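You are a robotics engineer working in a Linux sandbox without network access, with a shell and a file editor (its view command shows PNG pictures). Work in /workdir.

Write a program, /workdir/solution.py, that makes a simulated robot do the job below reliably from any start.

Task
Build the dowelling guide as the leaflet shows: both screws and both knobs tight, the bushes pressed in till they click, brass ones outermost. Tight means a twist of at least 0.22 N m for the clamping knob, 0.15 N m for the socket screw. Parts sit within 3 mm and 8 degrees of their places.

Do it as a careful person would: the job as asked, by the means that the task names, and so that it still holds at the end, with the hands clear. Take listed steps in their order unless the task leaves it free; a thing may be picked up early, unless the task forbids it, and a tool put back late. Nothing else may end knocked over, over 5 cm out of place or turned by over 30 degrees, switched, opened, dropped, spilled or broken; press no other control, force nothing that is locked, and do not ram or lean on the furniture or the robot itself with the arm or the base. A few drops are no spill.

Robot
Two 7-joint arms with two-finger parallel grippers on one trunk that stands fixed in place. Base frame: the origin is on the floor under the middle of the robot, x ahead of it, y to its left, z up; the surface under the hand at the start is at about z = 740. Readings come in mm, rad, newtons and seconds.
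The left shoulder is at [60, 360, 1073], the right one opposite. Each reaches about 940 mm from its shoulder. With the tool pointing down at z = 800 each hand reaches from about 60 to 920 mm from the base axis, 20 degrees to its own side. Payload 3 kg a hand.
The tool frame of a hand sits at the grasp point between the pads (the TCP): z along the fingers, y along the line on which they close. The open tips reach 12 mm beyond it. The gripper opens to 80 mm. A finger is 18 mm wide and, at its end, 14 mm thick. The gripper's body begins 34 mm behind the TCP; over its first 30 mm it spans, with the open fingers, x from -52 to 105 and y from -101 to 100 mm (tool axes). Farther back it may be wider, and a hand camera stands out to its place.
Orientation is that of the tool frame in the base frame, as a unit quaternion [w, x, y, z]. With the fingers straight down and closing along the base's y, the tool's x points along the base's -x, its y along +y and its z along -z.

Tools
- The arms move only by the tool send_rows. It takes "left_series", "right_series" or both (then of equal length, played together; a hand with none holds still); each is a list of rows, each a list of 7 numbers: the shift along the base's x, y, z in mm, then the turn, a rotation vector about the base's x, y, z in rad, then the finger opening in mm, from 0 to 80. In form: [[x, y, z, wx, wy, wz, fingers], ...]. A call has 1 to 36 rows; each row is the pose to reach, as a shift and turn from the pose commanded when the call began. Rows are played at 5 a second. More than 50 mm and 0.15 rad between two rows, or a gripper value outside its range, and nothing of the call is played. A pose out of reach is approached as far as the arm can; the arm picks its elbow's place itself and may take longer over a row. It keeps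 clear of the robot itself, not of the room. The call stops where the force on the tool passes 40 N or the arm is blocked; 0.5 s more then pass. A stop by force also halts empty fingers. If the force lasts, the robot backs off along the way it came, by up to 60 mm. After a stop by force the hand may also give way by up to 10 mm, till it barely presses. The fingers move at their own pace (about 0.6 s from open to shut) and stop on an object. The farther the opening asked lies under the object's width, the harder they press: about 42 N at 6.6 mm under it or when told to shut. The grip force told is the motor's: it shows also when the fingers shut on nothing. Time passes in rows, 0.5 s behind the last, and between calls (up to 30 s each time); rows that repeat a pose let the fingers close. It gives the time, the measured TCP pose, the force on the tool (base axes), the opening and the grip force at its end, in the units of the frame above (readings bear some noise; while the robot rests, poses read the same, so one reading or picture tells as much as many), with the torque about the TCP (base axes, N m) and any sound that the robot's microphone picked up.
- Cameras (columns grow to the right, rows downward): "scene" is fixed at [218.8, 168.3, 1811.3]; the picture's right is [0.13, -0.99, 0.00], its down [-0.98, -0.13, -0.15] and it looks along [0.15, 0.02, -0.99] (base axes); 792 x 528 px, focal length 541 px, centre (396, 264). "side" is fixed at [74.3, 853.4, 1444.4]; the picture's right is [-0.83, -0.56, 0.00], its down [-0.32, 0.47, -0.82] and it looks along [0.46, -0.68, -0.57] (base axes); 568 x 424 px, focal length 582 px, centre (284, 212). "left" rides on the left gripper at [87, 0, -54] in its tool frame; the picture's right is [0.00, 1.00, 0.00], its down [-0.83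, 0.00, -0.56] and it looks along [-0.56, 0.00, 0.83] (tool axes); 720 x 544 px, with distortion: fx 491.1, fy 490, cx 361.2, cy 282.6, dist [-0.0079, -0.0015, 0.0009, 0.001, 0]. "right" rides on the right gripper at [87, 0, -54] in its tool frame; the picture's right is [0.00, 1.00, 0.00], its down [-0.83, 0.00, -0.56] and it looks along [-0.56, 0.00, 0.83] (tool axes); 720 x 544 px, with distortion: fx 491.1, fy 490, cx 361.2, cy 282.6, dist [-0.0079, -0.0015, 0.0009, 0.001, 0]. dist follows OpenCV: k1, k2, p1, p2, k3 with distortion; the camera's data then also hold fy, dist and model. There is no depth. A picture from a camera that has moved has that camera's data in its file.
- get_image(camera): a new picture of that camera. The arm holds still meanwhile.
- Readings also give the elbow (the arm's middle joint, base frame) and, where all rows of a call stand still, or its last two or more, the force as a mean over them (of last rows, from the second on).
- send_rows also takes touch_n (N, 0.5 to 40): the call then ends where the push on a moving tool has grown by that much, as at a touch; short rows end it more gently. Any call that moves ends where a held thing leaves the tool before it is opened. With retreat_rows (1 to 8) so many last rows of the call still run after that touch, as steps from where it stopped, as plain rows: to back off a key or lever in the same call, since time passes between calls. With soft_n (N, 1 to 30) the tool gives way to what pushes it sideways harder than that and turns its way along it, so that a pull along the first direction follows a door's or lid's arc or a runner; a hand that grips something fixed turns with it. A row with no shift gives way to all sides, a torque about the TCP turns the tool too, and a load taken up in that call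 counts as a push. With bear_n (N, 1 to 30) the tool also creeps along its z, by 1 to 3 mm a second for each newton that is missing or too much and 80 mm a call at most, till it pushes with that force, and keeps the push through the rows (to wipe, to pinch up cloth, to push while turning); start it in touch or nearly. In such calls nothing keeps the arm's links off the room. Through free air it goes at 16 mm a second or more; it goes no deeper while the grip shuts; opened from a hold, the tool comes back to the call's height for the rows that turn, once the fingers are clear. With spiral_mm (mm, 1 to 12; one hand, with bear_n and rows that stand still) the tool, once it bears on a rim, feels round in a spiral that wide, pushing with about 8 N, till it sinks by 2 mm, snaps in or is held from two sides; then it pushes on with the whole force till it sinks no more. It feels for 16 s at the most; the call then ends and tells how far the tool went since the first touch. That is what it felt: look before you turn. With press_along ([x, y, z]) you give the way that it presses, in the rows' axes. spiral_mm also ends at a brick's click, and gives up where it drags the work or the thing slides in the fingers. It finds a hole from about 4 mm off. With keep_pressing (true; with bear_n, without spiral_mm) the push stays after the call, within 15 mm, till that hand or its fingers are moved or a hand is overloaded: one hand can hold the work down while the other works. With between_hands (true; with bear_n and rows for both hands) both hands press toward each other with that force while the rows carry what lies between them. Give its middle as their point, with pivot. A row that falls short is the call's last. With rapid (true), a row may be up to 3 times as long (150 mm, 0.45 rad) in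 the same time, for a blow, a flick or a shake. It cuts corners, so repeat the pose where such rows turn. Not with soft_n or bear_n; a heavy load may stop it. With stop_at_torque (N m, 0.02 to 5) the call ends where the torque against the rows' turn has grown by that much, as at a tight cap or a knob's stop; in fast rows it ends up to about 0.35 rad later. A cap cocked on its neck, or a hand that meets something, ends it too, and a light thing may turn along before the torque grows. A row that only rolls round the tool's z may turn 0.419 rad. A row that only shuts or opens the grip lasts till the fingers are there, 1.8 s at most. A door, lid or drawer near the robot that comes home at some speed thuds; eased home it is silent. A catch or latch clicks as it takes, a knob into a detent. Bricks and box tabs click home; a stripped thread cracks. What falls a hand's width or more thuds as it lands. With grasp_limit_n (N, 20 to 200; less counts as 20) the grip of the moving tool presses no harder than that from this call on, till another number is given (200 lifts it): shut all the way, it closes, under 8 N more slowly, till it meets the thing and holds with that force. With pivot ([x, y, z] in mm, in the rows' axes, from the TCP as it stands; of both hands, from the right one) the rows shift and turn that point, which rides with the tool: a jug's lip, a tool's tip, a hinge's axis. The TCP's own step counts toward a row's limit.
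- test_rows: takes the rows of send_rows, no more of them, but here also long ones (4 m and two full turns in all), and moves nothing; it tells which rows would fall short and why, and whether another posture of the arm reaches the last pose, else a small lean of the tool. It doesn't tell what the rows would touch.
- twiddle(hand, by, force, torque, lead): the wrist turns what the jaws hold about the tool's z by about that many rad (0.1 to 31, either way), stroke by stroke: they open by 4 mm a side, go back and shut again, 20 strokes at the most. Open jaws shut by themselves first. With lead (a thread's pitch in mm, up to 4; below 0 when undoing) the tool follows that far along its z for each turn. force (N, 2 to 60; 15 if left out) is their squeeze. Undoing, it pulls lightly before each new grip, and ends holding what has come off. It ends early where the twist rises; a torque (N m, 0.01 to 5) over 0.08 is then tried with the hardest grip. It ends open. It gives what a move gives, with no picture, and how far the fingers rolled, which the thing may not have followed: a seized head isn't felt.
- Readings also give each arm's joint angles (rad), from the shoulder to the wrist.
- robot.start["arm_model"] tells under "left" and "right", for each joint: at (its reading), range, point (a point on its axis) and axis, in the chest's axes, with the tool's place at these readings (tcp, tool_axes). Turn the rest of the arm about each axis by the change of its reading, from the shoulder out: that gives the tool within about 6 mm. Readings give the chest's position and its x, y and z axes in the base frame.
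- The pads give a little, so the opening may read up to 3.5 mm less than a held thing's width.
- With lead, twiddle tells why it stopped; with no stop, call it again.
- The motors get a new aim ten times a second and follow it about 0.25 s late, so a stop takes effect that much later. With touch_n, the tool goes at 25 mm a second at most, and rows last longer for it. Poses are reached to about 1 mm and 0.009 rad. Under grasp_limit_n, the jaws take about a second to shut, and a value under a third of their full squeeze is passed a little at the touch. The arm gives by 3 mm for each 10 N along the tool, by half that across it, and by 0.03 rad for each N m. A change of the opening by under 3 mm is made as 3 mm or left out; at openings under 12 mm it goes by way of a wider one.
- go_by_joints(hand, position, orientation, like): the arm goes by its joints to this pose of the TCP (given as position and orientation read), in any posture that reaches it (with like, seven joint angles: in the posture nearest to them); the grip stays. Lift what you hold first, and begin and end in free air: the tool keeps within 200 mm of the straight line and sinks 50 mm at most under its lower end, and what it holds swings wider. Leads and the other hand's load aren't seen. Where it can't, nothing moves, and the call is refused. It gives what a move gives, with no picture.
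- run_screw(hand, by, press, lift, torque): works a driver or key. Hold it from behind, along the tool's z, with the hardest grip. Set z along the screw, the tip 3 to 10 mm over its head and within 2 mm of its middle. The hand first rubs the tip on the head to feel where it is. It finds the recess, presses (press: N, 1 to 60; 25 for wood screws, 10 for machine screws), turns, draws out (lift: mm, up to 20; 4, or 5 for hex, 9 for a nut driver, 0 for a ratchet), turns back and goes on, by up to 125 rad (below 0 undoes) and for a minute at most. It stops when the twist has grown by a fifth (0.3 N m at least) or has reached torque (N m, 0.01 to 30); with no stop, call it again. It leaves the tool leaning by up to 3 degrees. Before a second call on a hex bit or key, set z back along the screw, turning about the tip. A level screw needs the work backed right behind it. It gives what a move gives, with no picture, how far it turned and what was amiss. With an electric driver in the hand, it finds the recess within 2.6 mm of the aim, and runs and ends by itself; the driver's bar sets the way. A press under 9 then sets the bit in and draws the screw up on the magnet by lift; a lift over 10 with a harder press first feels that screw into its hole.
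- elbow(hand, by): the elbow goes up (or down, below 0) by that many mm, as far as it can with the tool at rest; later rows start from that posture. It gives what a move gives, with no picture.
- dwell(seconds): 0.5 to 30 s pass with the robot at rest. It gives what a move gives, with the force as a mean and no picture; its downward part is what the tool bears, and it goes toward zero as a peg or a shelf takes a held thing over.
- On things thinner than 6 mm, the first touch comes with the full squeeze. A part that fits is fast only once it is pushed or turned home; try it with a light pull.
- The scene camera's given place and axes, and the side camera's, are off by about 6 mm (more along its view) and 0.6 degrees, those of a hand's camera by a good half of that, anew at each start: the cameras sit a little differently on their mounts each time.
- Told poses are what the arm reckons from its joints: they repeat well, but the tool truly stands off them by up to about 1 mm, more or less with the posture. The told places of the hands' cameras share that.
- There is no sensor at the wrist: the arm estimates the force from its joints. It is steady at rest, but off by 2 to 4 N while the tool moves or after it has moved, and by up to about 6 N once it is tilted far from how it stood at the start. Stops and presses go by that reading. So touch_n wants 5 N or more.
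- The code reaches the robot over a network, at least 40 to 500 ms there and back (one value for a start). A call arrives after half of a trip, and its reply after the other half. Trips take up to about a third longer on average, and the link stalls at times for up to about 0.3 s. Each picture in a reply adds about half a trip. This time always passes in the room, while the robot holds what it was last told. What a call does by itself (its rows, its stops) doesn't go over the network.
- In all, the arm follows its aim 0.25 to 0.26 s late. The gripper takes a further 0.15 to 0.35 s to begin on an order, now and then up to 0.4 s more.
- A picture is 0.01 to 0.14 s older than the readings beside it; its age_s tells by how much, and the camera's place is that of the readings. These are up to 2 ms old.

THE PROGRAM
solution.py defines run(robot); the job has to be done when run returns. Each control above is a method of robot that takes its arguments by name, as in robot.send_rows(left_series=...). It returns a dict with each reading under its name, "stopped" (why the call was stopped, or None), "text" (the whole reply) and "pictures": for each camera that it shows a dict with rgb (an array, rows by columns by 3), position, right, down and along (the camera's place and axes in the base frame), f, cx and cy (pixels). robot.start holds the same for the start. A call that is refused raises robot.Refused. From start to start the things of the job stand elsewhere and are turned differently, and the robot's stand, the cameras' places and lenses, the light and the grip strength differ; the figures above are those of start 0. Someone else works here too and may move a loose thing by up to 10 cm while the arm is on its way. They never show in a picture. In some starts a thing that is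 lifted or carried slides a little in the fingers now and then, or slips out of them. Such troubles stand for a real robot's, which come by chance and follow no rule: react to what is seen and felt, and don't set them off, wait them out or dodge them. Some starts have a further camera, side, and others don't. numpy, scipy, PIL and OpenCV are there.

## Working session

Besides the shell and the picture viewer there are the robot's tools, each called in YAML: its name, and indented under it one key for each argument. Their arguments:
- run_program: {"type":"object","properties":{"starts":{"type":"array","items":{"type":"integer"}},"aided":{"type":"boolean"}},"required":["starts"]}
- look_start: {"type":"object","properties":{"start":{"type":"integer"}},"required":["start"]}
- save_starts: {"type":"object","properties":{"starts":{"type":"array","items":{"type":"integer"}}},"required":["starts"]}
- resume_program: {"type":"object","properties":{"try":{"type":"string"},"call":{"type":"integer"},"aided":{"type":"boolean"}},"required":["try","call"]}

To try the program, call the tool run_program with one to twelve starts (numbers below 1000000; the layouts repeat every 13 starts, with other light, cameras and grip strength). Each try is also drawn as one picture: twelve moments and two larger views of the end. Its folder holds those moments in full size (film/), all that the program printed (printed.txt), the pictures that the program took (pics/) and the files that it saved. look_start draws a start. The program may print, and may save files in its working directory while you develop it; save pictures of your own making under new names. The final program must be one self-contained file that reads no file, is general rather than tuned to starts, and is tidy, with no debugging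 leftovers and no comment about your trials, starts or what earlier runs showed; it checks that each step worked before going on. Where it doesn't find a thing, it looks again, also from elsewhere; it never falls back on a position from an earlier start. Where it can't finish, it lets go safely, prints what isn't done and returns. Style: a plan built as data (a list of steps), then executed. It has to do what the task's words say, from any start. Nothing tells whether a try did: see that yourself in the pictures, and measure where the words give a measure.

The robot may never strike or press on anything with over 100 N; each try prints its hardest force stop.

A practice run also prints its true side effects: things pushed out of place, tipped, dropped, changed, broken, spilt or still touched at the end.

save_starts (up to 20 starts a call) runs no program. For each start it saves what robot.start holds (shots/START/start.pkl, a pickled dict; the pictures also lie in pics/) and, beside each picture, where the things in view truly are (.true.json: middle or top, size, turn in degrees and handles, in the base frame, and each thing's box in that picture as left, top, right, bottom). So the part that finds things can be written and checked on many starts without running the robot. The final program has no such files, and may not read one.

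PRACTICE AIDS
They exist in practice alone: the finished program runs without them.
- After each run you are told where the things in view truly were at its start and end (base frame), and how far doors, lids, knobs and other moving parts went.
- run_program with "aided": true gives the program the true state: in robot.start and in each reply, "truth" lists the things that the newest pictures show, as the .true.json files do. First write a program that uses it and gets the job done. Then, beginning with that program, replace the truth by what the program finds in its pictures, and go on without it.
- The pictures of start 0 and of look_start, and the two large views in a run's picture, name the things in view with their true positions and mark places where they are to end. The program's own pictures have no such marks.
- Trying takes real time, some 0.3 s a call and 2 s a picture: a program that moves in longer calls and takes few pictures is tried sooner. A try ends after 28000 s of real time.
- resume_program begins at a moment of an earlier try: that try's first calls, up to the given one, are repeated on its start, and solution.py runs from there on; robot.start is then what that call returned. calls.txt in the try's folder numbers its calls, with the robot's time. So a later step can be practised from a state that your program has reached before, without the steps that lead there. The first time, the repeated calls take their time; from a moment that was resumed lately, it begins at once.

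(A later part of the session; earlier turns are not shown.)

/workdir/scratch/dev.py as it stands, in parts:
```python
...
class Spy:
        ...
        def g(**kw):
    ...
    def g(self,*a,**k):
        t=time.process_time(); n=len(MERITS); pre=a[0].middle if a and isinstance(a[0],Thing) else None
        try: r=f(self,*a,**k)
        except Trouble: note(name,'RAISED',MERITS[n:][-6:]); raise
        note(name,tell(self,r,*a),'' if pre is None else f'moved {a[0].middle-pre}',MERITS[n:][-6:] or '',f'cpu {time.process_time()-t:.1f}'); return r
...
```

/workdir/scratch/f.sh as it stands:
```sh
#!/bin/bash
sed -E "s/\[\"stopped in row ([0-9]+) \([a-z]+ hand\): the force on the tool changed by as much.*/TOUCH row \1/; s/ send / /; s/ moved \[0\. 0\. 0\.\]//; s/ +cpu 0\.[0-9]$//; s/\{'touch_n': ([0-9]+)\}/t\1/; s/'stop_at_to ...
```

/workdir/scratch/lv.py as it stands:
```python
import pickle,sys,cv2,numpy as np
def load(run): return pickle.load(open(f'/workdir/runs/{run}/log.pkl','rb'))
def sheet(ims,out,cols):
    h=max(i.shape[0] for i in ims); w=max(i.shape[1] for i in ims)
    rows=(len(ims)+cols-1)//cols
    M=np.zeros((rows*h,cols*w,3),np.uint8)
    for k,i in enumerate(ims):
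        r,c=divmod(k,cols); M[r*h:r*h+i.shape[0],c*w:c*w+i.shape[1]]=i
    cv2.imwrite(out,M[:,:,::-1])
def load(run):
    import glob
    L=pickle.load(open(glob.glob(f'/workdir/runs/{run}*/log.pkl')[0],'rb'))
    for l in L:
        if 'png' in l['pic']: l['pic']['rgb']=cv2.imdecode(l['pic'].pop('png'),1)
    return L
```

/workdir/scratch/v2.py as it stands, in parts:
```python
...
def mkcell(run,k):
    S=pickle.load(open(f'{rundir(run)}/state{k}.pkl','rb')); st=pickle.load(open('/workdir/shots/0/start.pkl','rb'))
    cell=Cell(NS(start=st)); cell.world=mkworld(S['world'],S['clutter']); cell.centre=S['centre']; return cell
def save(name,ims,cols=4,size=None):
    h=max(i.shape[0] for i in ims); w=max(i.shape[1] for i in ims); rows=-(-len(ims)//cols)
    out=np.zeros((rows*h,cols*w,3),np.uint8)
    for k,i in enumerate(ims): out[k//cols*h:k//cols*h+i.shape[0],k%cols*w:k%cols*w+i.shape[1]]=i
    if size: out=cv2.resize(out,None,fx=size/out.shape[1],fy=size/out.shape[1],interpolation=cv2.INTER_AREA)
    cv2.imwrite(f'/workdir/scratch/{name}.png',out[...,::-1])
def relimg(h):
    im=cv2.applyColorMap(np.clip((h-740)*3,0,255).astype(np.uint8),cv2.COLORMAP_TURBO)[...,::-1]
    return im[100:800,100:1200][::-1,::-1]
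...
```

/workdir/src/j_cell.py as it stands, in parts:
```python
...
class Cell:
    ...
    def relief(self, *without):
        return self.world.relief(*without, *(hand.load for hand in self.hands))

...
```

run_program:
  starts: [95,96,97,98,99,100]
  aided: true

```text
start 95: the program ran to its end; ended at 1996 s after 1481 calls; force stops 0; side effects: dowel key on the floor; picture: runs/034_start95/film.png
truly, at the start (base frame, mm): dowelling guide base middle [531.0, -85.0, 788.0], turned -90.0 degrees; aluminium stop bar middle [641.0, -48.0, 761.0], turned 54.0 degrees; blue guide plate middle [432.0, -85.0, 757.0], turned -90.0 degrees; spacer block middle [341.0, 48.0, 763.0], turned 158.0 degrees; wide washer middle [542.0, 100.0, 767.0], turned -90.0 degrees; spacer block middle [359.0, -190.0, 763.0], turned -10.0 degrees; wide washer middle [598.0, 100.0, 767.0], turned -90.0 degrees; clamping knob middle [405.0, 146.0, 765.0], turned 76.0 degrees; socket screw middle [672.0, -143.0, 748.0], turned -99.0 degrees; clamping knob middle [342.0, -247.0, 765.0], turned -117.0 degrees; socket screw middle [542.0, -231.0, 757.0], turned -30.0 degrees; brass bush middle [604.0, 51.0, 762.0], turned -111.0 degrees; steel bush middle [290.0, -77.0, 750.0], turned -14.0 degrees; steel bush middle [334.0, -147.0, 762.0], turned -95.0 degrees; brass bush middle [665.0, -208.0, 753.0], turned -107.0 degrees; t-handle hex key middle [632.0, -275.0, 810.0], turned -90.0 degrees
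truly, at the end (base frame, mm): dowelling guide base middle [531.0, -85.0, 788.0], turned -90.0 degrees; aluminium stop bar middle [430.0, -255.0, 761.0], turned 30.0 degrees; blue guide plate middle [432.0, -85.0, 757.0], turned -90.0 degrees; spacer block middle [341.0, 48.0, 763.0], turned 158.0 degrees; wide washer middle [542.0, 100.0, 767.0], turned -90.0 degrees; spacer block middle [359.0, -190.0, 763.0], turned -10.0 degrees; wide washer middle [598.0, 100.0, 767.0], turned -90.0 degrees; clamping knob middle [405.0, 146.0, 765.0], turned 76.0 degrees; socket screw middle [663.0, -142.0, 748.0], turned -176.0 degrees; clamping knob middle [342.0, -247.0, 765.0], turned -117.0 degrees; socket screw middle [542.0, -231.0, 757.0], turned -30.0 degrees; brass bush middle [604.0, 51.0, 762.0], turned -111.0 degrees; steel bush middle [290.0, -77.0, 750.0], turned -14.0 degrees; steel bush middle [334.0, -147.0, 762.0], turned -95.0 degrees; brass bush middle [665.0, -208.0, 753.0], turned -107.0 degrees; caddy middle [492.0, -451.0, 755.0], turned -90.0 degrees
drop hex key: test drop
drop hex key: the hex key does not sit in the fingers as it should
drop stop bar: test drop
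drop hex key: test drop
drop hex key: the hex key does not keep still
drop hex key: not to be found: hex key
drop hex key: not to be found: hex key
drop hex key: not to be found: hex key
drop hex key: not to be found: hex key
drop hex key: not to be found: hex key
drop hex key: not to be found: hex key
Not done: drop hex key; drop guide plate; drop stop bar; drop hex key; drop guide plate; drop stop bar; take the hands away
last step 5 calls 1481 sim 1995.8 real 1937 cpu 279

start 96: the program ran to its end; ended at 995 s after 689 calls; force stops 1, the hardest at 49 N; side effects: none; picture: runs/034_start96/film.png
truly, at the start (base frame, mm): dowelling guide base middle [531.0, 65.0, 788.0], turned -90.0 degrees; aluminium stop bar middle [643.0, 112.0, 761.0], turned -71.0 degrees; blue guide plate middle [432.0, 65.0, 757.0], turned -90.0 degrees; spacer block middle [313.0, 188.0, 758.0], turned 134.0 degrees; wide washer middle [542.0, 250.0, 767.0], turned -90.0 degrees; spacer block middle [299.0, 126.0, 753.0], turned 14.0 degrees; wide washer middle [598.0, 250.0, 767.0], turned -90.0 degrees; clamping knob middle [415.0, 299.0, 765.0], turned 45.0 degrees; socket screw middle [460.0, -170.0, 757.0], turned -179.0 degrees; clamping knob middle [447.0, -92.0, 765.0], turned 100.0 degrees; socket screw middle [611.0, -44.0, 757.0], turned -11.0 degrees; brass bush middle [284.0, 61.0, 750.0], turned -109.0 degrees; steel bush middle [338.0, -18.0, 762.0], turned 13.0 degrees; steel bush middle [460.0, 199.0, 762.0], turned 98.0 degrees; brass bush middle [673.0, 2.0, 753.0], turned -97.0 degrees; t-handle hex key middle [632.0, -125.0, 810.0], turned -90.0 degrees
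truly, at the end (base frame, mm): dowelling guide base middle [531.0, 65.0, 788.0], turned -90.0 degrees; aluminium stop bar middle [371.0, -65.0, 761.0], turned 30.0 degrees; blue guide plate middle [390.0, 115.0, 757.0], turned -90.0 degrees; spacer block middle [312.0, 188.0, 758.0], turned 134.0 degrees; wide washer middle [543.0, 250.0, 767.0], turned -90.0 degrees; spacer block middle [299.0, 126.0, 753.0], turned 14.0 degrees; wide washer middle [636.0, 257.0, 753.0], turned 121.0 degrees; clamping knob middle [415.0, 299.0, 765.0], turned 45.0 degrees; socket screw middle [460.0, -170.0, 757.0], turned -179.0 degrees; clamping knob middle [447.0, -92.0, 765.0], turned 100.0 degrees; socket screw middle [611.0, -44.0, 757.0], turned -11.0 degrees; brass bush middle [284.0, 61.0, 750.0], turned -109.0 degrees; steel bush middle [338.0, -18.0, 762.0], turned 13.0 degrees; steel bush middle [460.0, 199.0, 762.0], turned 98.0 degrees; brass bush middle [673.0, 2.0, 753.0], turned -97.0 degrees; cork rubbing block middle [422.0, 473.0, 758.0], turned -82.0 degrees
drop hex key: test drop
drop hex key: the hex key does not sit in the fingers as it should
drop stop bar: test drop
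drop hex key: test drop
drop guide plate: test drop
drop stop bar: test drop
drop hex key: test drop
drop guide plate: test drop
drop stop bar: test drop
The dowelling guide is built.
last step 10 calls 689 sim 995.4 real 1158 cpu 120

start 97: the program ran to its end; ended at 2234 s after 1291 calls; force stops 0; side effects: none; picture: runs/034_start97/film.png
truly, at the start (base frame, mm): dowelling guide base middle [531.0, -35.0, 788.0], turned -90.0 degrees; aluminium stop bar middle [625.0, -35.0, 761.0], turned -90.0 degrees; blue guide plate middle [432.0, -35.0, 757.0], turned -90.0 degrees; spacer block middle [308.0, 103.0, 754.0], turned -94.0 degrees; wide washer middle [542.0, 150.0, 767.0], turned -90.0 degrees; spacer block middle [425.0, -209.0, 763.0], turned 33.0 degrees; wide washer middle [598.0, 150.0, 767.0], turned -90.0 degrees; clamping knob middle [315.0, 183.0, 756.0], turned 82.0 degrees; socket screw middle [540.0, -191.0, 757.0], turned 179.0 degrees; clamping knob middle [312.0, -114.0, 756.0], turned -88.0 degrees; socket screw middle [618.0, -146.0, 757.0], turned 92.0 degrees; brass bush middle [375.0, 170.0, 762.0], turned 78.0 degrees; steel bush middle [339.0, -2.0, 762.0], turned 79.0 degrees; steel bush middle [356.0, -43.0, 762.0], turned -90.0 degrees; brass bush middle [500.0, -172.0, 762.0], turned -55.0 degrees; t-handle hex key middle [632.0, -225.0, 810.0], turned -90.0 degrees
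truly, at the end (base frame, mm): dowelling guide base middle [531.0, -35.0, 788.0], turned -90.0 degrees; aluminium stop bar middle [625.0, -35.0, 761.0], turned -90.0 degrees; blue guide plate middle [432.0, -35.0, 757.0], turned -90.0 degrees; spacer block middle [308.0, 103.0, 754.0], turned -94.0 degrees; wide washer middle [542.0, 150.0, 767.0], turned -90.0 degrees; spacer block middle [425.0, -209.0, 763.0], turned 33.0 degrees; wide washer middle [598.0, 150.0, 767.0], turned -90.0 degrees; clamping knob middle [315.0, 183.0, 756.0], turned 82.0 degrees; socket screw middle [540.0, -193.0, 757.0], turned -121.0 degrees; clamping knob middle [312.0, -114.0, 756.0], turned -88.0 degrees; socket screw middle [619.0, -146.0, 757.0], turned 31.0 degrees; brass bush middle [375.0, 170.0, 762.0], turned 78.0 degrees; steel bush middle [339.0, -2.0, 762.0], turned 79.0 degrees; steel bush middle [356.0, -43.0, 762.0], turned -90.0 degrees; brass bush middle [500.0, -172.0, 762.0], turned -55.0 degrees; cork rubbing block middle [422.0, 373.0, 758.0], turned -82.0 degrees
drop hex key: test drop
drop hex key: not to be found: hex key
drop hex key: not to be found: hex key
drop hex key: not to be found: hex key
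drop hex key: not to be found: hex key
drop hex key: not to be found: hex key
drop hex key: not to be found: hex key
drop hex key: not to be found: hex key
Not done: drop hex key; drop stop bar; drop hex key; drop guide plate; drop stop bar; drop hex key; drop guide plate; drop stop bar; take the hands away
last step 3 calls 1291 sim 2233.5 real 2473 cpu 844

start 98: the program ran to its end; ended at 1968 s after 1248 calls; force stops 0; side effects: dowel key on the floor; picture: runs/034_start98/film.png
truly, at the start (base frame, mm): dowelling guide base middle [531.0, 65.0, 788.0], turned -90.0 degrees; aluminium stop bar middle [625.0, 65.0, 761.0], turned -90.0 degrees; blue guide plate middle [432.0, 65.0, 757.0], turned -90.0 degrees; spacer block middle [350.0, 266.0, 763.0], turned 83.0 degrees; wide washer middle [542.0, 250.0, 767.0], turned -90.0 degrees; spacer block middle [365.0, -3.0, 763.0], turned 12.0 degrees; wide washer middle [598.0, 250.0, 767.0], turned -90.0 degrees; clamping knob middle [409.0, 287.0, 765.0], turned -46.0 degrees; socket screw middle [604.0, -47.0, 757.0], turned 46.0 degrees; clamping knob middle [438.0, -84.0, 765.0], turned 44.0 degrees; socket screw middle [671.0, 62.0, 746.0], turned -77.0 degrees; brass bush middle [419.0, -170.0, 762.0], turned 133.0 degrees; steel bush middle [501.0, 205.0, 762.0], turned -67.0 degrees; steel bush middle [330.0, 95.0, 762.0], turned 5.0 degrees; brass bush middle [427.0, 198.0, 762.0], turned -94.0 degrees; t-handle hex key middle [632.0, -125.0, 810.0], turned -90.0 degrees
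truly, at the end (base frame, mm): dowelling guide base middle [531.0, 65.0, 788.0], turned -90.0 degrees; aluminium stop bar middle [371.0, 136.0, 761.0], turned -75.0 degrees; blue guide plate middle [435.0, 65.0, 757.0], turned -92.0 degrees; spacer block middle [350.0, 266.0, 763.0], turned 83.0 degrees; wide washer middle [542.0, 250.0, 767.0], turned -90.0 degrees; spacer block middle [365.0, -3.0, 763.0], turned 12.0 degrees; wide washer middle [598.0, 250.0, 767.0], turned -90.0 degrees; clamping knob middle [409.0, 287.0, 765.0], turned -46.0 degrees; socket screw middle [606.0, -86.0, 757.0], turned 75.0 degrees; clamping knob middle [438.0, -84.0, 765.0], turned 44.0 degrees; socket screw middle [671.0, 62.0, 746.0], turned -77.0 degrees; brass bush middle [419.0, -170.0, 762.0], turned 133.0 degrees; steel bush middle [501.0, 205.0, 762.0], turned -67.0 degrees; steel bush middle [330.0, 95.0, 762.0], turned 5.0 degrees; brass bush middle [427.0, 198.0, 762.0], turned -94.0 degrees; cork rubbing block middle [422.0, 473.0, 758.0], turned -82.0 degrees
drop hex key: test drop
drop stop bar: test drop
drop hex key: the hex key does not sit in the fingers as it should
drop hex key: the hex key is no longer where it was
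drop hex key: not to be found: hex key
drop hex key: not to be found: hex key
drop hex key: not to be found: hex key
drop hex key: not to be found: hex key
drop hex key: not to be found: hex key
drop hex key: not to be found: hex key
Not done: drop hex key; drop guide plate; drop stop bar; drop hex key; drop guide plate; drop stop bar; take the hands away
last step 5 calls 1248 sim 1968.2 real 2476 cpu 902

start 99: the program ran to its end; ended at 586 s after 402 calls; force stops 1, the hardest at 40 N; side effects: dowel plate is still touched; picture: runs/034_start99/film.png
truly, at the start (base frame, mm): dowelling guide base middle [581.0, -85.0, 788.0], turned -90.0 degrees; aluminium stop bar middle [700.0, -84.0, 761.0], turned -96.0 degrees; blue guide plate middle [482.0, -85.0, 757.0], turned -90.0 degrees; spacer block middle [507.0, 56.0, 763.0], turned 14.0 degrees; wide washer middle [592.0, 100.0, 767.0], turned -90.0 degrees; spacer block middle [410.0, -176.0, 763.0], turned -175.0 degrees; wide washer middle [648.0, 100.0, 767.0], turned -90.0 degrees; clamping knob middle [530.0, 117.0, 765.0], turned -89.0 degrees; socket screw middle [651.0, 47.0, 757.0], turned 24.0 degrees; clamping knob middle [411.0, -45.0, 765.0], turned -76.0 degrees; socket screw middle [452.0, -293.0, 757.0], turned 98.0 degrees; brass bush middle [428.0, 123.0, 762.0], turned -27.0 degrees; steel bush middle [655.0, -63.0, 762.0], turned -103.0 degrees; steel bush middle [384.0, -302.0, 762.0], turned 133.0 degrees; brass bush middle [361.0, -145.0, 753.0], turned -83.0 degrees; t-handle hex key middle [682.0, -275.0, 810.0], turned -90.0 degrees
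truly, at the end (base frame, mm): dowelling guide base middle [581.0, -85.0, 788.0], turned -90.0 degrees; aluminium stop bar middle [481.0, -233.0, 761.0], turned 15.0 degrees; blue guide plate middle [439.0, -470.0, 1032.0], turned 180.0 degrees; spacer block middle [507.0, 56.0, 763.0], turned 14.0 degrees; wide washer middle [592.0, 100.0, 767.0], turned -90.0 degrees; spacer block middle [410.0, -176.0, 763.0], turned -175.0 degrees; wide washer middle [648.0, 100.0, 767.0], turned -90.0 degrees; clamping knob middle [530.0, 117.0, 765.0], turned -89.0 degrees; socket screw middle [651.0, 46.0, 757.0], turned -37.0 degrees; clamping knob middle [411.0, -45.0, 765.0], turned -76.0 degrees; socket screw middle [451.0, -293.0, 757.0], turned 159.0 degrees; brass bush middle [428.0, 123.0, 762.0], turned -27.0 degrees; steel bush middle [655.0, -62.0, 762.0], turned -108.0 degrees; steel bush middle [384.0, -302.0, 762.0], turned 133.0 degrees; brass bush middle [361.0, -145.0, 753.0], turned -83.0 degrees; caddy middle [542.0, -451.0, 755.0], turned -90.0 degrees
drop hex key: test drop
drop stop bar: test drop
drop hex key: test drop
drop hex key: the hex key does not sit in the fingers as it should
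drop hex key: the hex key does not sit in the fingers as it should
drop guide plate: test drop
drop guide plate: there is no room to lay the guide plate down
drop guide plate: there is no room to lay the guide plate down
drop guide plate: there is no room to lay the guide plate down
drop guide plate: there is no room to lay the guide plate down
drop guide plate: there is no room to lay the guide plate down
drop guide plate: there is no room to lay the guide plate down
drop guide plate: there is no room to lay the guide plate down
put down what the hands hold: there is no room to lay the guide plate down
put down what the hands hold: there is no room to lay the guide plate down
put down what the hands hold: there is no room to lay the guide plate down
put down what the hands hold: there is no room to lay the guide plate down
put down what the hands hold: there is no room to lay the guide plate down
put down what the hands hold: there is no room to lay the guide plate down
put down what the hands hold: there is no room to lay the guide plate down
put down what the hands hold: there is no room to lay the guide plate down
Not done: drop guide plate; drop stop bar; drop hex key; drop guide plate; drop stop bar; take the hands away
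last step 6 calls 402 sim 586.0 real 667 cpu 63

start 100: the program ran to its end; ended at 1684 s after 978 calls; force stops 2, the hardest at 40 N; side effects: none; picture: runs/034_start100/film.png
truly, at the start (base frame, mm): dowelling guide base middle [581.0, -35.0, 788.0], turned -90.0 degrees; aluminium stop bar middle [675.0, -35.0, 761.0], turned -90.0 degrees; blue guide plate middle [482.0, -35.0, 757.0], turned -90.0 degrees; spacer block middle [418.0, 78.0, 763.0], turned 122.0 degrees; wide washer middle [592.0, 150.0, 767.0], turned -90.0 degrees; spacer block middle [409.0, -234.0, 763.0], turned -174.0 degrees; wide washer middle [648.0, 150.0, 767.0], turned -90.0 degrees; clamping knob middle [519.0, 116.0, 765.0], turned -163.0 degrees; socket screw middle [594.0, -271.0, 757.0], turned -124.0 degrees; clamping knob middle [411.0, -8.0, 765.0], turned -41.0 degrees; socket screw middle [481.0, -243.0, 757.0], turned 33.0 degrees; brass bush middle [697.0, 63.0, 762.0], turned -21.0 degrees; steel bush middle [647.0, 101.0, 762.0], turned 150.0 degrees; steel bush middle [436.0, -169.0, 762.0], turned -126.0 degrees; brass bush middle [763.0, -90.0, 750.0], turned 158.0 degrees; pale filler stick middle [466.0, 307.0, 765.0], turned 90.0 degrees
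truly, at the end (base frame, mm): dowelling guide base middle [581.0, -35.0, 788.0], turned -90.0 degrees; aluminium stop bar middle [500.0, 117.0, 761.0], turned -180.0 degrees; blue guide plate middle [459.0, -45.0, 757.0], turned 75.0 degrees; spacer block middle [418.0, 78.0, 763.0], turned 122.0 degrees; wide washer middle [592.0, 143.0, 757.0], turned -93.0 degrees; spacer block middle [409.0, -234.0, 763.0], turned -174.0 degrees; wide washer middle [647.0, 142.0, 756.0], turned -84.0 degrees; clamping knob middle [460.0, 191.0, 767.0], turned -139.0 degrees; socket screw middle [593.0, -271.0, 757.0], turned -175.0 degrees; clamping knob middle [405.0, -6.0, 765.0], turned -41.0 degrees; socket screw middle [482.0, -244.0, 757.0], turned -28.0 degrees; brass bush middle [739.0, 66.0, 750.0], turned -157.0 degrees; steel bush middle [647.0, 101.0, 762.0], turned 150.0 degrees; steel bush middle [436.0, -169.0, 762.0], turned -126.0 degrees; brass bush middle [763.0, -90.0, 750.0], turned 158.0 degrees; cork rubbing block middle [472.0, 373.0, 758.0], turned -82.0 degrees
drop hex key: test drop
drop hex key: the hex key does not sit in the fingers as it should
drop hex key: the hex key does not sit in the fingers as it should
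drop stop bar: test drop
drop hex key: test drop
drop guide plate: test drop
drop guide plate: the guide plate slipped out of the right hand
drop stop bar: test drop
drop hex key: test drop
drop guide plate: test drop
drop stop bar: test drop
The dowelling guide is built.
last step 10 calls 978 sim 1683.9 real 1784 cpu 208
```

```bash
cd /workdir; cat > scratch/g.sh <<'EOF'
#!/bin/bash
# usage: g.sh run fromstep tostep kindregex [maxlines]  (summary lines of some steps)
awk -v a=$2 -v b=$3 '/^STEP/{n=$2} n>=a && n<=b' /workdir/runs/$1*/trace.txt | grep -E "^(STEP|plan_|inspect|refit_load|PRINT|set_aside|hand_over|DROP|RECOV|FILLED)|^refit (True|False) ($4)|^      ($4)|heard|limit at" | /workdir/scratch/f.sh ${6:-170} | head -${5:-60}
EOF
chmod +x scratch/g.sh; scratch/g.sh 034_start95 1 3 "hex" 75
```

```text
STEP 1 drop hex key call 57 t 71.7 real 103
plan_pick cost 2.6 right p[ 632.2 -275.3  857.1] lean 0 yaw 90 held[  0.    0.  104.7] psi 0 w 16 o 28
refit True hex key [ 631.5 -274.4  808.4] yaw -0.0 tilt 0.1 err[-0.5  0.6 -1.6] yaw -90.0 tilt 0 moved [-0.7  1.   0. ] [0.89]
refit_load hex key [ 631.5 -274.6  858.4] yaw -0.2 tilt 0.1 err[-0.5  0.4 -0.6] yaw -90.0 tilt 0 grasp [-0.1  0.2 48.1] rot 0.5  [1.34]
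plan_put cost 0.5 right p[ 630.7 -275.1  859.1] lean 0 yaw 90 held[  0.2   0.3 104.1] psi 0 w 17 o 29
DROP hex key [ 464.9 -150.   915.7] yaw 15.5 tilt 0.1 err[-0.1  1.  -1.3] yaw -74.0 tilt 0
   #69 107.1 r 1  p[465.3, -150.6, 963.8] F[-0.2, 0.1, -2.2] T-0.15 w26.0 ['heard: thud']
PRINT drop hex key: test drop
      hex key [ 526.  -105.1  784.4] yaw -50.2 tilt 88.7   [0.08, 0.09, 0.09, 1.23, 1.23, 0.62] cpu 4.9
plan_pick cost 53.3 left p[ 536.9 -113.7  793.5] lean 1 yaw -38 held[-8.7  0.  70. ] psi 90 w 6.4 o 14.4  cpu 2.0
inspect True hex key [ 525.6 -105.4  786.1] yaw -170.1 tilt 90.4 err[-0.4 -0.4  0.1] yaw -128.0 tilt 90 moved [-0.5 -0.3  1.7] [1.14]
plan_pick cost 51.7 left p[ 536.7 -114.   793.7] lean 1 yaw -38 held[-7.7  0.  70. ] psi 90 w 6.4 o 14.4  cpu 1.9
refit True hex key [ 525.8 -106.   786.1] yaw 164.1 tilt 90.6 err[-0.2 -1.   0.1] yaw -128.0 tilt 90 moved [ 0.3 -0.5 -0. ] [1.11]
refit_load RAISED [0.08, 0.08, 0.07, 0.02, 0.07]
PRINT drop hex key: the hex key does not sit in the fingers as it should
plan_put NONE
refit_load hex key [438.6   5.8 960.8] yaw -107.6 tilt 46.1 err[-0.4 -1.2 -0.2] yaw 171.0 tilt 46 grasp [13.8 -0.3  6.7] rot 89.5  [1.04]
refit_load hex key [438.4   5.7 959.6] yaw -108.0 tilt 46.1 err[-0.6 -0.3 -0.4] yaw 171.0 tilt 46 grasp [ 0.   1.1 48.8] rot 0.2  [1.25]
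hand_over cost 11.0 right p[437.8 -29.3 994.6] lean 46 yaw 167 held[  0.    0.  104.7] psi 0 w 16 o 26  [1.04, 1.25]
plan_put cost 3.9 right p[ 629.4 -275.5  859.8] lean 0 yaw -90 held[ -1.1  -0.2 104.8] psi 0 w 17 o 29
plan_put cost 3.9 right p[ 629.4 -275.5  859.8] lean 0 yaw -90 held[ -1.1  -0.2 104.8] psi 0 w 17 o 29
refit_load hex key [ 629.2 -275.3  909.1] yaw -0.1 tilt 0.3 err[0.2 0.7 1.1] yaw -90.0 tilt 0 grasp [-0.   0.1 48.6] rot 0.5  [1.18]
refit_load hex key [ 630.5 -275.3  834.8] yaw 0.1 tilt 0.2 err[-0.5  0.7  1.8] yaw -90.0 tilt 1 grasp [-0.2 -0.3 47.9] rot 0.3  [1.25]
refit True hex key [ 633.3 -279.   810. ] yaw -0.5 tilt 0.0 err[ 0.3 -2.  -0. ] yaw -90.0 tilt 2 moved [ 2.6 -3.2 -0. ] [0.73, 0.73]
      hex key [ 631.8 -276.9  810.3] yaw -0.3 tilt 2.4   [0.87, 0.99, 0.96, 0.97, 0.78, 1.25] cpu 3.4
FILLED
STEP 2 drop stop bar call 187 t 274.8 real 329
plan_pick cost 7.0 right p[640.6 -48.4 769.7] lean 0 yaw 54 held[ 0.   0.  17.7] psi 0 w 22 o 34
refit_load stop bar [640.2 -48.8 810.6] yaw -36.0 tilt 0.4 err[ 0.2  0.2 -0.4] yaw 54.0 tilt 0 grasp [-0.3 -0.3  9.1] rot 0.3  [1.2]
plan_put cost 0.8 right p[558.2 -85.5 794.1] lean 0 yaw 90 held[-0.4 -0.3 18.1] psi 0 w 23 o 35
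DROP stop bar [ 566.5 -160.8  867.1] yaw -45.4 tilt 0.2 err[-0.5  0.2 -0.9] yaw 44.0 tilt 0
PRINT drop stop bar: test drop
      hex key [ 631.8 -276.9  810.3] yaw -0.3 tilt 2.4 
plan_pick cost 7.1 right p[ 570.5 -147.5  795.7] lean 0 yaw 49 held[  0.  -15.   17.7] psi 0 w 22 o 34
refit_load stop bar [ 561.4 -158.2  837. ] yaw 138.9 tilt 0.2 err[-0.6 -0.2 -0. ] yaw 49.0 tilt 0 grasp [14.5 -0.5  9.4] rot 0.4  [1.21]
plan_put cost 0.9 right p[558.  -70.6 794.2] lean 0 yaw 90 held[  0.5 -14.6  18.2] psi 0 w 23 o 35
set_aside
RECOVERED
STEP 3 drop hex key call 249 t 358.4 real 415
plan_pick cost 3.1 right p[ 632.9 -278.7  858.9] lean 2 yaw 90 held[  0.    0.  104.7] psi 0 w 16 o 28
inspect True hex key [ 632.7 -277.1  810.2] yaw -0.5 tilt 2.1 err[-0.3 -0.1  0.2] yaw -90.0 tilt 2 moved [ 0.9 -0.2 -0.1] [1.23]
plan_pick cost 3.0 right p[ 633.5 -278.7  858.9] lean 2 yaw 90 held[  0.    0.  104.7] psi 0 w 16 o 28
refit True hex key [ 632.6 -277.4  810.1] yaw -0.4 tilt 1.9 err[-0.4 -0.4  0.1] yaw -90.0 tilt 2 moved [-0.1 -0.3 -0.1] [1.24]
refit_load hex key [ 632.6 -277.2  860.7] yaw -0.6 tilt 2.5 err[-0.4 -0.2  0.7] yaw -91.0 tilt 2 grasp [-0.2  0.4 48.8] rot 0.8  [1.34]
plan_put cost 0.6 right p[ 630.8 -275.3  859.8] lean 1 yaw 90 held[  0.1   0.5 104.8] psi 1 w 17 o 29
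DROP hex key [558.8   5.4 915.1] yaw 28.3 tilt 2.7 err[-0.2 -0.6  1.1] yaw -62.0 tilt 2
PRINT drop hex key: test drop
      hex key [ 684.7 -141.9  747.8] yaw 134.9 tilt 87.9 
plan_pick NONE
inspect True hex key [ 683.8 -141.5  749.7] yaw 162.6 tilt 89.8 err[-0.2 -0.5 -0.3] yaw 165.0 tilt 90 moved [-0.9  0.4  1.9] [1.24]
plan_pick NONE
plan_drag right [677. -93. 771.] lean 0 shift [  0. 100.   0.]  cpu 6.6
      hex key [686.8 -42.5 749.2] yaw 147.1 tilt 88.8   [0.07, 0.07, 0.01, 1.08, 1.08, 1.04] cpu 7.0
plan_pick NONE
inspect True hex key [686.6 -42.3 749.2] yaw 166.1 tilt 90.0 err[-0.4 -0.3 -0.8] yaw 166.0 tilt 90 moved [-0.1  0.2  0. ] [1.23]
plan_pick NONE
plan_drag left [680.   6. 770.] lean 0 shift [  0. 100.   0.]  cpu 10.5
      hex key [689.1  56.  749. ] yaw 136.3 tilt 88.8   [0.01, 0.0, 0.0, 1.07, 1.07, 1.08] cpu 6.3
plan_pick NONE
inspect True hex key [687.9  56.3 749.3] yaw 163.4 tilt 89.9 err[-0.1 -0.7 -0.7] yaw 166.0 tilt 90 moved [-1.2  0.3  0.3] [1.26]
plan_pick NONE
plan_drag left [682. 105. 770.] lean 0 shift [  0. 100.   0.]  cpu 10.6
      hex key [690.  126.6 747. ] yaw 91.1 tilt 85.8   [0.0, 0.0, 0.1, 1.0, 1.0, 1.0] cpu 6.8
plan_pick NONE
inspect True hex key [689.1 126.8 747.6] yaw 93.1 tilt 89.8 err[ 0.1 -0.2 -0.4] yaw 166.0 tilt 90 moved [-0.9  0.2  0.7] [1.25]
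plan_pick NONE
plan_drag left [699. 173. 768.] lean 0 shift [  0. 100.   0.]  cpu 9.8
      hex key [690.5 227.3 746.8] yaw 85.9 tilt 87.7   [0.01, 0.04, 0.04, 1.0, 1.0, 0.6] cpu 5.1
plan_pick NONE
inspect True hex key [688.8 226.8 747.5] yaw 48.1 tilt 89.7 err[-0.2 -0.2 -0.5] yaw 166.0 tilt 90 moved [-1.7 -0.5  0.7] [1.2]
plan_pick NONE
plan_drag left [700. 271. 768.] lean 0 shift [ 6.3 35.5  0. ]  cpu 6.4
      hex key [698.1 263.7 746.7] yaw 77.5 tilt 89.2   [0.0, 0.0, 0.03, 1.18, 1.17, 1.18] cpu 5.8
PRINT drop hex key: the hex key does not keep still
      hex key [698.1 263.7 746.7] yaw 77.5 tilt 89.2   [0.98, 0.91, 0.93, 1.21, 0.86, 0.83] cpu 3.4
```

```bash
cd /workdir; scratch/g.sh 034_start95 3 3 "hex" 100 | tail -n +41 | head -24; echo; scratch/g.sh 034_start98 3 3 "hex" 24; echo;  scratch/g.sh 034_start97 1 1 "hex" 20
```

```text
plan_drag left [705. 308. 768.] lean 0 shift [  0. 100.   0.]  cpu 8.3
   #627 947.9 l 7  p[705.5, 408.7, 805.7] F[1.7, 0.3, 0.1] T0.03 w0.0 ['heard: thud, thud, thud']
PRINT drop hex key: not to be found: hex key
inspect False hex key [ 630.7 -275.8  810. ] yaw -0.2 tilt 0.0  [0.04, 0.02, 0.01, 0.01, 0.01, 0.0] cpu 3.4
PRINT drop hex key: not to be found: hex key
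inspect False hex key [ 630.7 -275.8  810. ] yaw -0.2 tilt 0.0  [0.04, 0.02, 0.01, 0.01, 0.0, 0.01] cpu 3.5
PRINT drop hex key: not to be found: hex key
inspect False hex key [ 391.6 -513.   786.8] yaw 85.1 tilt 37.6  [0.09, 0.09, 0.08, 0.09, 0.1, 0.09] cpu 2.9
inspect False hex key [ 630.7 -275.8  810. ] yaw -0.2 tilt 0.0  [0.03, 0.01, 0.01, 0.01, 0.01, 0.0] cpu 2.9
PRINT drop hex key: not to be found: hex key
inspect False hex key [ 630.7 -275.8  810. ] yaw -0.2 tilt 0.0  [0.06, 0.03, 0.01, 0.01, 0.01, 0.0] cpu 3.1
PRINT drop hex key: not to be found: hex key
inspect False hex key [ 630.7 -275.8  810. ] yaw -0.2 tilt 0.0  [0.04, 0.04, 0.01, 0.01, 0.01, 0.01] cpu 3.3
PRINT drop hex key: not to be found: hex key

STEP 3 drop hex key call 250 t 496.5 real 1255
plan_pick cost 74.3 right p[ 640.  -124.   858.7] lean 5 yaw 89 held[  0.    0.  104.7] psi 0 w 16 o 28
inspect True hex key [ 636.  -125.8  810.1] yaw 179.1 tilt 4.8 err[0.  0.2 0.1] yaw 89.0 tilt 5 moved [ 0.2 -0.6 -0.1] [1.22]
plan_pick cost 74.2 right p[ 639.9 -124.6  858.6] lean 5 yaw 89 held[  0.    0.  104.7] psi 0 w 16 o 28
refit True hex key [ 635.1 -125.5  810.1] yaw 179.2 tilt 6.0 err[-0.9  0.5  0.1] yaw 89.0 tilt 5 moved [-0.9  0.3 -0. ] [1.24]
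refit_load RAISED [0.23, 0.19, 0.27, 0.28, 0.41]
PRINT drop hex key: the hex key does not sit in the fingers as it should
plan_put NONE
plan_pick cost 72.2 left p[ 370.  -124.8  856.7] lean 0 yaw -90 held[  0.    0.  104.7] psi 0 w 16 o 28
plan_pick cost 71.8 left p[ 370.  -104.8  856.7] lean 0 yaw -75 held[  0.    0.  104.7] psi 0 w 16 o 28
plan_pick cost 71.8 left p[370.1 -84.8 856.7] lean 0 yaw -60 held[  0.    0.  104.7] psi 0 w 16 o 28
plan_pick cost 71.8 left p[370.1 -64.8 856.7] lean 0 yaw -135 held[  0.    0.  104.7] psi 0 w 16 o 28
plan_pick cost 72.9 left p[470.1 255.2 856.7] lean 0 yaw -120 held[  0.    0.  104.7] psi 0 w 16 o 28
plan_pick cost 72.4 left p[ 390.  -124.8  856.7] lean 0 yaw -105 held[  0.    0.  104.7] psi 0 w 16 o 28
plan_pick cost 72.5 left p[ 370.  -144.8  856.7] lean 0 yaw -90 held[  0.    0.  104.7] psi 0 w 16 o 28
plan_pick cost 72.1 left p[ 390.  -104.8  856.7] lean 0 yaw -75 held[  0.    0.  104.7] psi 0 w 16 o 28
plan_pick cost 72.6 left p[ 410.  -124.8  856.7] lean 0 yaw -60 held[  0.    0.  104.7] psi 0 w 16 o 28
plan_pick cost 71.8 left p[390.1 -64.8 856.7] lean 0 yaw -135 held[  0.    0.  104.7] psi 0 w 16 o 28
plan_pick cost 73.0 left p[470.1 275.2 856.7] lean 0 yaw -120 held[  0.    0.  104.7] psi 0 w 16 o 28
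plan_pick cost 73.4 left p[ 450.  -144.8  856.7] lean 0 yaw -105 held[  0.    0.  104.7] psi 0 w 16 o 28
   #274 536.5 r 5  p[370.3, -123.7, 914.9] F[-0.2, 0.7, 1.3] T-0.09 w28.8 ['heard: thud, thud, thud']
set_aside    cpu 2.3
plan_pick cost 72.2 left p[ 370.8 -124.1  870.7] lean 0 yaw -90 held[  0.    0.  104.7] psi 0 w 16 o 28
inspect False hex key [ 370.8 -124.2  822. ] yaw 179.7 tilt 0.2  [0.0, 0.0, 0.0, 0.0, 0.0, 0.0] cpu 3.5

STEP 1 drop hex key call 57 t 68.7 real 100
plan_pick cost 3.0 right p[ 631.9 -224.5  857.8] lean 0 yaw 90 held[  0.    0.  104.7] psi 0 w 16 o 28
refit True hex key [ 631.9 -224.   809.1] yaw -179.9 tilt 0.3 err[-0.1  1.  -0.9] yaw -90.0 tilt 0 moved [-0.3  0.5  0. ] [1.09]
refit_load hex key [ 631.3 -225.   859.2] yaw 179.9 tilt 0.3 err[ 0.3  1.  -0.8] yaw -90.0 tilt 0 grasp [ 0.2  1.  48.6] rot 0.3  [1.27]
plan_put cost 0.7 right p[ 631.8 -223.9  859.6] lean 0 yaw 90 held[ -1.   -0.5 104.6] psi 0 w 17 o 29
DROP hex key [523.8 -20.9 915.7] yaw -174.6 tilt 0.5 err[-0.2  1.1 -0.3] yaw -84.0 tilt 0
PRINT drop hex key: test drop
inspect False hex key [ 630.8 -224.4  810. ] yaw 180.0 tilt 0.0  [0.06, 0.01, 0.01, 0.01, 0.01, 0.01] cpu 3.1
inspect False hex key [627.8  65.2 758.3] yaw 120.1 tilt 76.3 err[ 24.8 -29.8 -49.7] yaw 37.0 tilt 180 [0.11, 0.11, 0.11, 0.06, 0.1, 0.06] cpu 3.7
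inspect False hex key [573.   46.2 778. ] yaw 153.9 tilt 61.7 err[-30.  -48.8 -30. ] yaw 37.0 tilt 180 [0.04, 0.02, 0.04, 0.02, 0.02, 0.02] cpu 3.2
PRINT drop hex key: not to be found: hex key
inspect False hex key [ 630.8 -224.4  810. ] yaw 180.0 tilt 0.0  [0.04, 0.03, 0.03, 0.01, 0.01, 0.01] cpu 3.3
inspect False hex key [627.9  65.1 758.5] yaw 108.7 tilt 76.8 err[ 24.9 -29.9 -49.5] yaw 37.0 tilt 180 [0.09, 0.09, 0.09, 0.07, 0.09, 0.06] cpu 3.6
inspect False hex key [573.   46.3 778.4] yaw 154.2 tilt 61.7 err[-30.  -48.7 -29.6] yaw 37.0 tilt 180 [0.02, 0.04, 0.04, 0.02, 0.02, 0.15] cpu 3.7
inspect False hex key [ 389.1 -462.6  786.6] yaw 86.2 tilt 37.7  [0.1, 0.09, 0.08, 0.11, 0.08, 0.12] cpu 3.8
inspect False hex key [581.5  54.8 756.1] yaw -5.1 tilt 90.7 err[-23.5 -37.2 -51.9] yaw 32.0 tilt 180 [0.27, 0.23, 0.06, 0.18, 0.11, 0.25] cpu 3.5
inspect False hex key [603.8 108.1 790.7] yaw 152.6 tilt 25.9 err[ -1.2  16.1 -17.3] yaw 32.0 tilt 180 [0.03, 0.06, 0.01, 0.15, 0.11, 0.08] cpu 3.6
PRINT drop hex key: not to be found: hex key
inspect False hex key [ 630.8 -224.4  810. ] yaw 180.0 tilt 0.0  [0.06, 0.02, 0.06, 0.01, 0.01, 0.01] cpu 3.6
inspect False hex key [577.5  45.5 773.9] yaw 152.7 tilt 63.4 err[-27.5 -46.5 -34.1] yaw 32.0 tilt 180 [0.02, 0.03, 0.02, 0.18, 0.15, 0.13] cpu 3.5
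```

```bash
cd /workdir; grep -B6 -A2 "limit at" runs/034_start{96,99,100}/trace.txt -h | scratch/f.sh 170; cat > scratch/x2.py <<'EOF'
exec(open('/workdir/scratch/v2.py').read())
cell=mkcell(sys.argv[1],int(sys.argv[2])); w=cell.world
save('o',[relimg(w.clutter),relimg(w.relief().heights)],cols=1,size=800)
EOF
timeout 100 python3 scratch/x2.py 034_start98 3;  scratch/g.sh 034_start98 1 2 "hex" 34
```

```text
   #620 896.8 l 1  p[499.8, 97.8, 791.2] F[-1.1, -1.3, 0.3] T-0.07 w39.8 
   #621 898.8 l 7  p[499.9, 97.2, 840.6] F[-1.2, 0.3, -3.6] T-0.26 w39.8 
   #622 pic 217 left pick
refit_load guide plate [498.9  99.1 832.6] yaw -158.8 tilt 0.0 err[-0.1  0.1 -0.4] yaw -69.0 tilt 0 grasp [0.2 0.  8.1] rot 7.2  [1.12]
plan_put cost 2.2 left p[510.5  63.6 814. ] lean 7 yaw -90 held[ 0.   1.2 13. ] psi 7 w 41 o 53
   #624 902.6 l 14  p[389.9, 113.7, 788.2] F[-3.0, -0.6, -2.3] T-0.12 w39.8 
   #625 904.5 l 7 t7 p[390.6, 113.0, 765.3] F[-0.7, 0.9, -1.9] T-0.16 w39.8 ['stopped in row 7 (left hand): the force on the tool passed its limit at 49 N (the readings a
   #626 905.5 l 3 t7 p[390.5, 113.0, 765.2] F[-2.0, -0.4, -1.1] T-0.06 w39.8 TOUCH row 2
   #627 906.7 l 1  p[390.5, 113.0, 765.2] F[-1.7, 0.1, -0.6] T-0.05 w52.8 
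--
plan_put NONE
plan_pick cost 70.2 left p[ 687.3 -118.7  768.3] lean 8 yaw 58 held[-8.9  2.4 73.7] psi 83 w 6.4 o 22.4  cpu 1.7
plan_pick cost 90.8 right p[ 679.6 -141.6  766.5] lean 10 yaw -90 held[-7.6  0.  69. ] psi 97 w 6.4 o 18.4  cpu 1.2
plan_pick cost 84.5 right p[ 686.9 -186.7  765.6] lean 4 yaw 120 held[-6.6  0.  70.9] psi 82 w 6.4 o 18.4
plan_pick cost 47.6 left p[429.9  36.1 765.6] lean 3 yaw -135 held[-6.7  0.  70. ] psi 90 w 6.4 o 18.4
   #259 382.9 r 32  p[433.0, 40.4, 789.4] F[1.5, -1.4, 0.7] T-0.04 w5.5 
   #260 384.8 r 7 t7 p[432.4, 40.0, 765.2] F[1.0, -1.3, 3.4] T-0.11 w5.5 ['stopped in row 7 (right hand): the force on the tool passed its limit at 40 N (the readings are
   #261 385.9 r 2 t7 p[432.6, 40.0, 765.2] F[0.9, -1.0, 2.2] T-0.1 w5.5 TOUCH row 2
   #262 387.0 r 1  p[432.6, 40.0, 765.2] F[1.0, -0.7, 2.2] T-0.08 w18.5 
--
   #171 300.8 l 7  p[696.5, 52.9, 816.4] F[0.6, 1.5, -1.9] T-0.05 w5.5 
   #172 pic 69 left pick
refit_load hex key [697.6  47.8 808.2] yaw 92.1 tilt 89.2 err[-0.4  0.8 -0.8] yaw 9.0 tilt 90 grasp [-8.2 -0.2  5.4] rot 112.1  [1.31]
plan_put NONE
plan_pick cost 69.1 left p[440.  159.5 768.2] lean 26 yaw -90 held[-9.6  0.  60.6] psi 112 w 6.4 o 18.4  cpu 4.6
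   #174 310.8 l 18  p[439.6, 160.5, 789.6] F[-0.1, 2.2, 0.6] T-0.03 w5.5 
   #175 312.9 l 7 t7 p[439.8, 159.9, 767.2] F[0.2, 2.0, -0.3] T-0.07 w5.5 ['stopped in row 7 (left hand): the force on the tool passed its limit at 40 N (the readings are
   #176 314.1 l 3 t7 p[439.9, 159.9, 767.1] F[0.3, 1.7, 0.0] T-0.07 w5.5 TOUCH row 2
   #177 315.5 l 1  p[439.9, 159.9, 767.1] F[0.3, 1.6, 0.0] T-0.06 w17.5 
--
   #721 1260.0 r 1  p[614.8, -163.2, 788.7] F[1.2, 2.5, 3.4] T-0.17 w39.7 
   #722 1262.3 r 7  p[614.0, -162.8, 838.8] F[0.6, 1.7, -0.1] T-0.09 w39.7 
   #723 pic 247 right pick
refit_load guide plate [ 614.3 -161.9  832. ] yaw -159.4 tilt 2.4 err[ 0.3  0.1 -0. ] yaw -69.0 tilt 2 grasp [-0.2  1.1  6.9] rot 7.7  [1.01]
plan_put cost 3.5 right p[562.1 -33.9 812.9] lean 8 yaw 90 held[ 1.1  0.7 11.9] psi 8 w 41 o 53
   #725 1271.3 r 36  p[481.6, -64.2, 787.9] F[0.4, 2.0, -0.2] T-0.13 w39.7 
   #726 1273.3 r 7 t7 p[481.8, -63.3, 765.4] F[-0.4, 0.8, 0.6] T-0.35 w39.7 ['stopped in row 7 (right hand): the force on the tool passed its limit at 40 N (the readings 
   #727 1274.6 r 3 t7 p[481.8, -63.4, 765.2] F[-1.1, 1.3, 2.7] T-0.34 w39.7 TOUCH row 3
   #728 1276.0 r 1  p[481.8, -63.4, 765.2] F[-0.6, 2.6, 3.1] T-0.31 w52.8 
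STEP 1 drop hex key call 57 t 80.0 real 109
plan_pick cost 4.2 right p[ 632.3 -124.7  857.9] lean 0 yaw 90 held[  0.    0.  104.7] psi 0 w 16 o 28
refit True hex key [ 632.2 -123.7  809.2] yaw 0.1 tilt 0.1 err[ 0.2  1.3 -0.8] yaw -90.0 tilt 0 moved [-0.1  1.   0. ] [1.11]
refit_load hex key [ 632.5 -123.8  859.9] yaw -0.2 tilt 0.1 err[-0.5  1.2 -0.1] yaw -90.0 tilt 0 grasp [-0.6  0.1 47.5] rot 0.6  [1.27]
plan_put cost 1.4 right p[ 631.  -124.7  858.5] lean 1 yaw 90 held[ -0.   -0.1 103.5] psi 1 w 17 o 29
DROP hex key [562.7 135.  908.2] yaw -19.8 tilt 0.3 err[0.7 1.  0.2] yaw -110.0 tilt 0
PRINT drop hex key: test drop
      hex key [456.9  90.6 768.1] yaw 179.3 tilt 89.7   [0.43, 0.44, 0.43, 1.2, 1.18, 0.75] cpu 17.2
plan_pick cost 69.2 right p[456.6  82.7 778.8] lean 30 yaw 84 held[-9.1 -5.3 63.9] psi 120 w 6.4 o 18.4  cpu 7.8
inspect True hex key [457.   90.4 768.3] yaw 179.5 tilt 89.7 err[0.  0.4 0.3] yaw -2.0 tilt 89 moved [ 0.1 -0.2  0.1] [1.15]
plan_pick cost 69.2 right p[456.6  82.5 778.9] lean 30 yaw 84 held[-9.1 -5.3 63.9] psi 120 w 6.4 o 18.4  cpu 8.0
refit True hex key [456.9  90.7 768.3] yaw -178.6 tilt 89.0 err[-0.1  0.7  0.3] yaw -2.0 tilt 89 moved [-0.1  0.3  0. ] [1.31]
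refit_load hex key [456.9  88.6 817. ] yaw -178.0 tilt 86.5 err[-0.1  0.6 -1. ] yaw -7.0 tilt 88 grasp [-11.3  -0.    4.6] rot 117.2  [1.1]
plan_put NONE
refit_load hex key [438.4   0.2 963.4] yaw 44.6 tilt 59.3 err[ 0.4  0.2 -0.6] yaw 160.0 tilt 60 grasp [-9.6  0.5  5.4] rot 116.9  [1.05]
refit_load hex key [437.9  -0.3 963.7] yaw 40.3 tilt 58.3 err[-0.1 -0.3 -0.3] yaw 160.0 tilt 60 grasp [ 0.1 -1.  53. ] rot 1.0  [0.79, 0.91]
hand_over cost 11.7 left p[446.6  44.8 990.3] lean 59 yaw -30 held[  0.    0.  108.7] psi 0 w 16 o 26  [1.05, 0.79, 0.91]
plan_put cost 4.2 left p[ 633.  -124.6  864. ] lean 1 yaw -86 held[  2.   0. 109.] psi 1 w 16 o 28
plan_put cost 4.2 left p[ 633.  -124.6  864. ] lean 1 yaw -86 held[  2.   0. 109.] psi 1 w 16 o 28
plan_put cost 4.2 left p[ 633.  -124.6  864. ] lean 1 yaw -86 held[  2.   0. 109.] psi 1 w 16 o 28
refit_load hex key [ 630.5 -125.   910.2] yaw 3.3 tilt 2.3 err[-0.5  0.   0.2] yaw 94.0 tilt 2 grasp [-0.3 -1.4 51.9] rot 1.1  [0.79, 1.2]
refit_load hex key [ 631.9 -124.8  835.4] yaw 0.2 tilt 0.4 err[-0.1  0.2  0.4] yaw 90.0 tilt 1 grasp [-0.4 -0.9 52. ] rot 1.1  [1.28]
refit False hex key [ 631.5 -124.2  810. ] yaw 0.1 tilt 0.0 err[-3.5  1.8 -0. ] yaw 90.0 tilt 4 [0.37, 0.72]
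inspect True hex key [ 637.2 -126.1  810.1] yaw -179.6 tilt 1.5 err[ 2.2 -0.1  0.1] yaw 90.0 tilt 4 moved [ 5.8 -1.9  0.1] [0.37, 1.04, 1.04, 1.04] cpu 1.0
RECOVERED
STEP 2 drop stop bar call 161 t 293.5 real 358
plan_pick cost 6.6 left p[624.7  65.3 769.7] lean 0 yaw -90 held[ 0.   0.  17.7] psi 0 w 22 o 34
refit_load stop bar [624.8  64.7 810.2] yaw 180.0 tilt 0.3 err[-0.2 -0.3 -0.8] yaw -90.0 tilt 0 grasp [ 0.1 -0.2  9.1] rot 0.6  [1.22]
plan_put cost 0.9 left p[559.2  65.1 794.1] lean 1 yaw -90 held[-0.2  0.2 18.1] psi 1 w 23 o 35
DROP stop bar [609.6 -68.5 890.7] yaw -153.3 tilt 0.8 err[ 0.6 -0.5 -0.3] yaw -63.0 tilt 0
PRINT drop stop bar: test drop
      hex key [ 635.8 -125.2  810.2] yaw 179.1 tilt 5.1 
plan_pick cost 63.7 left p[615.2 -58.4 777.6] lean 32 yaw -88 held[-2.8 15.8  9. ] psi 90 w 18 o 38  cpu 384.9
inspect True stop bar [616.2 -74.2 779. ] yaw -88.5 tilt 91.0 err[ 0.2 -0.2 -0. ] yaw -84.0 tilt 88 moved [0.2 0.2 0.4] [1.14]
```

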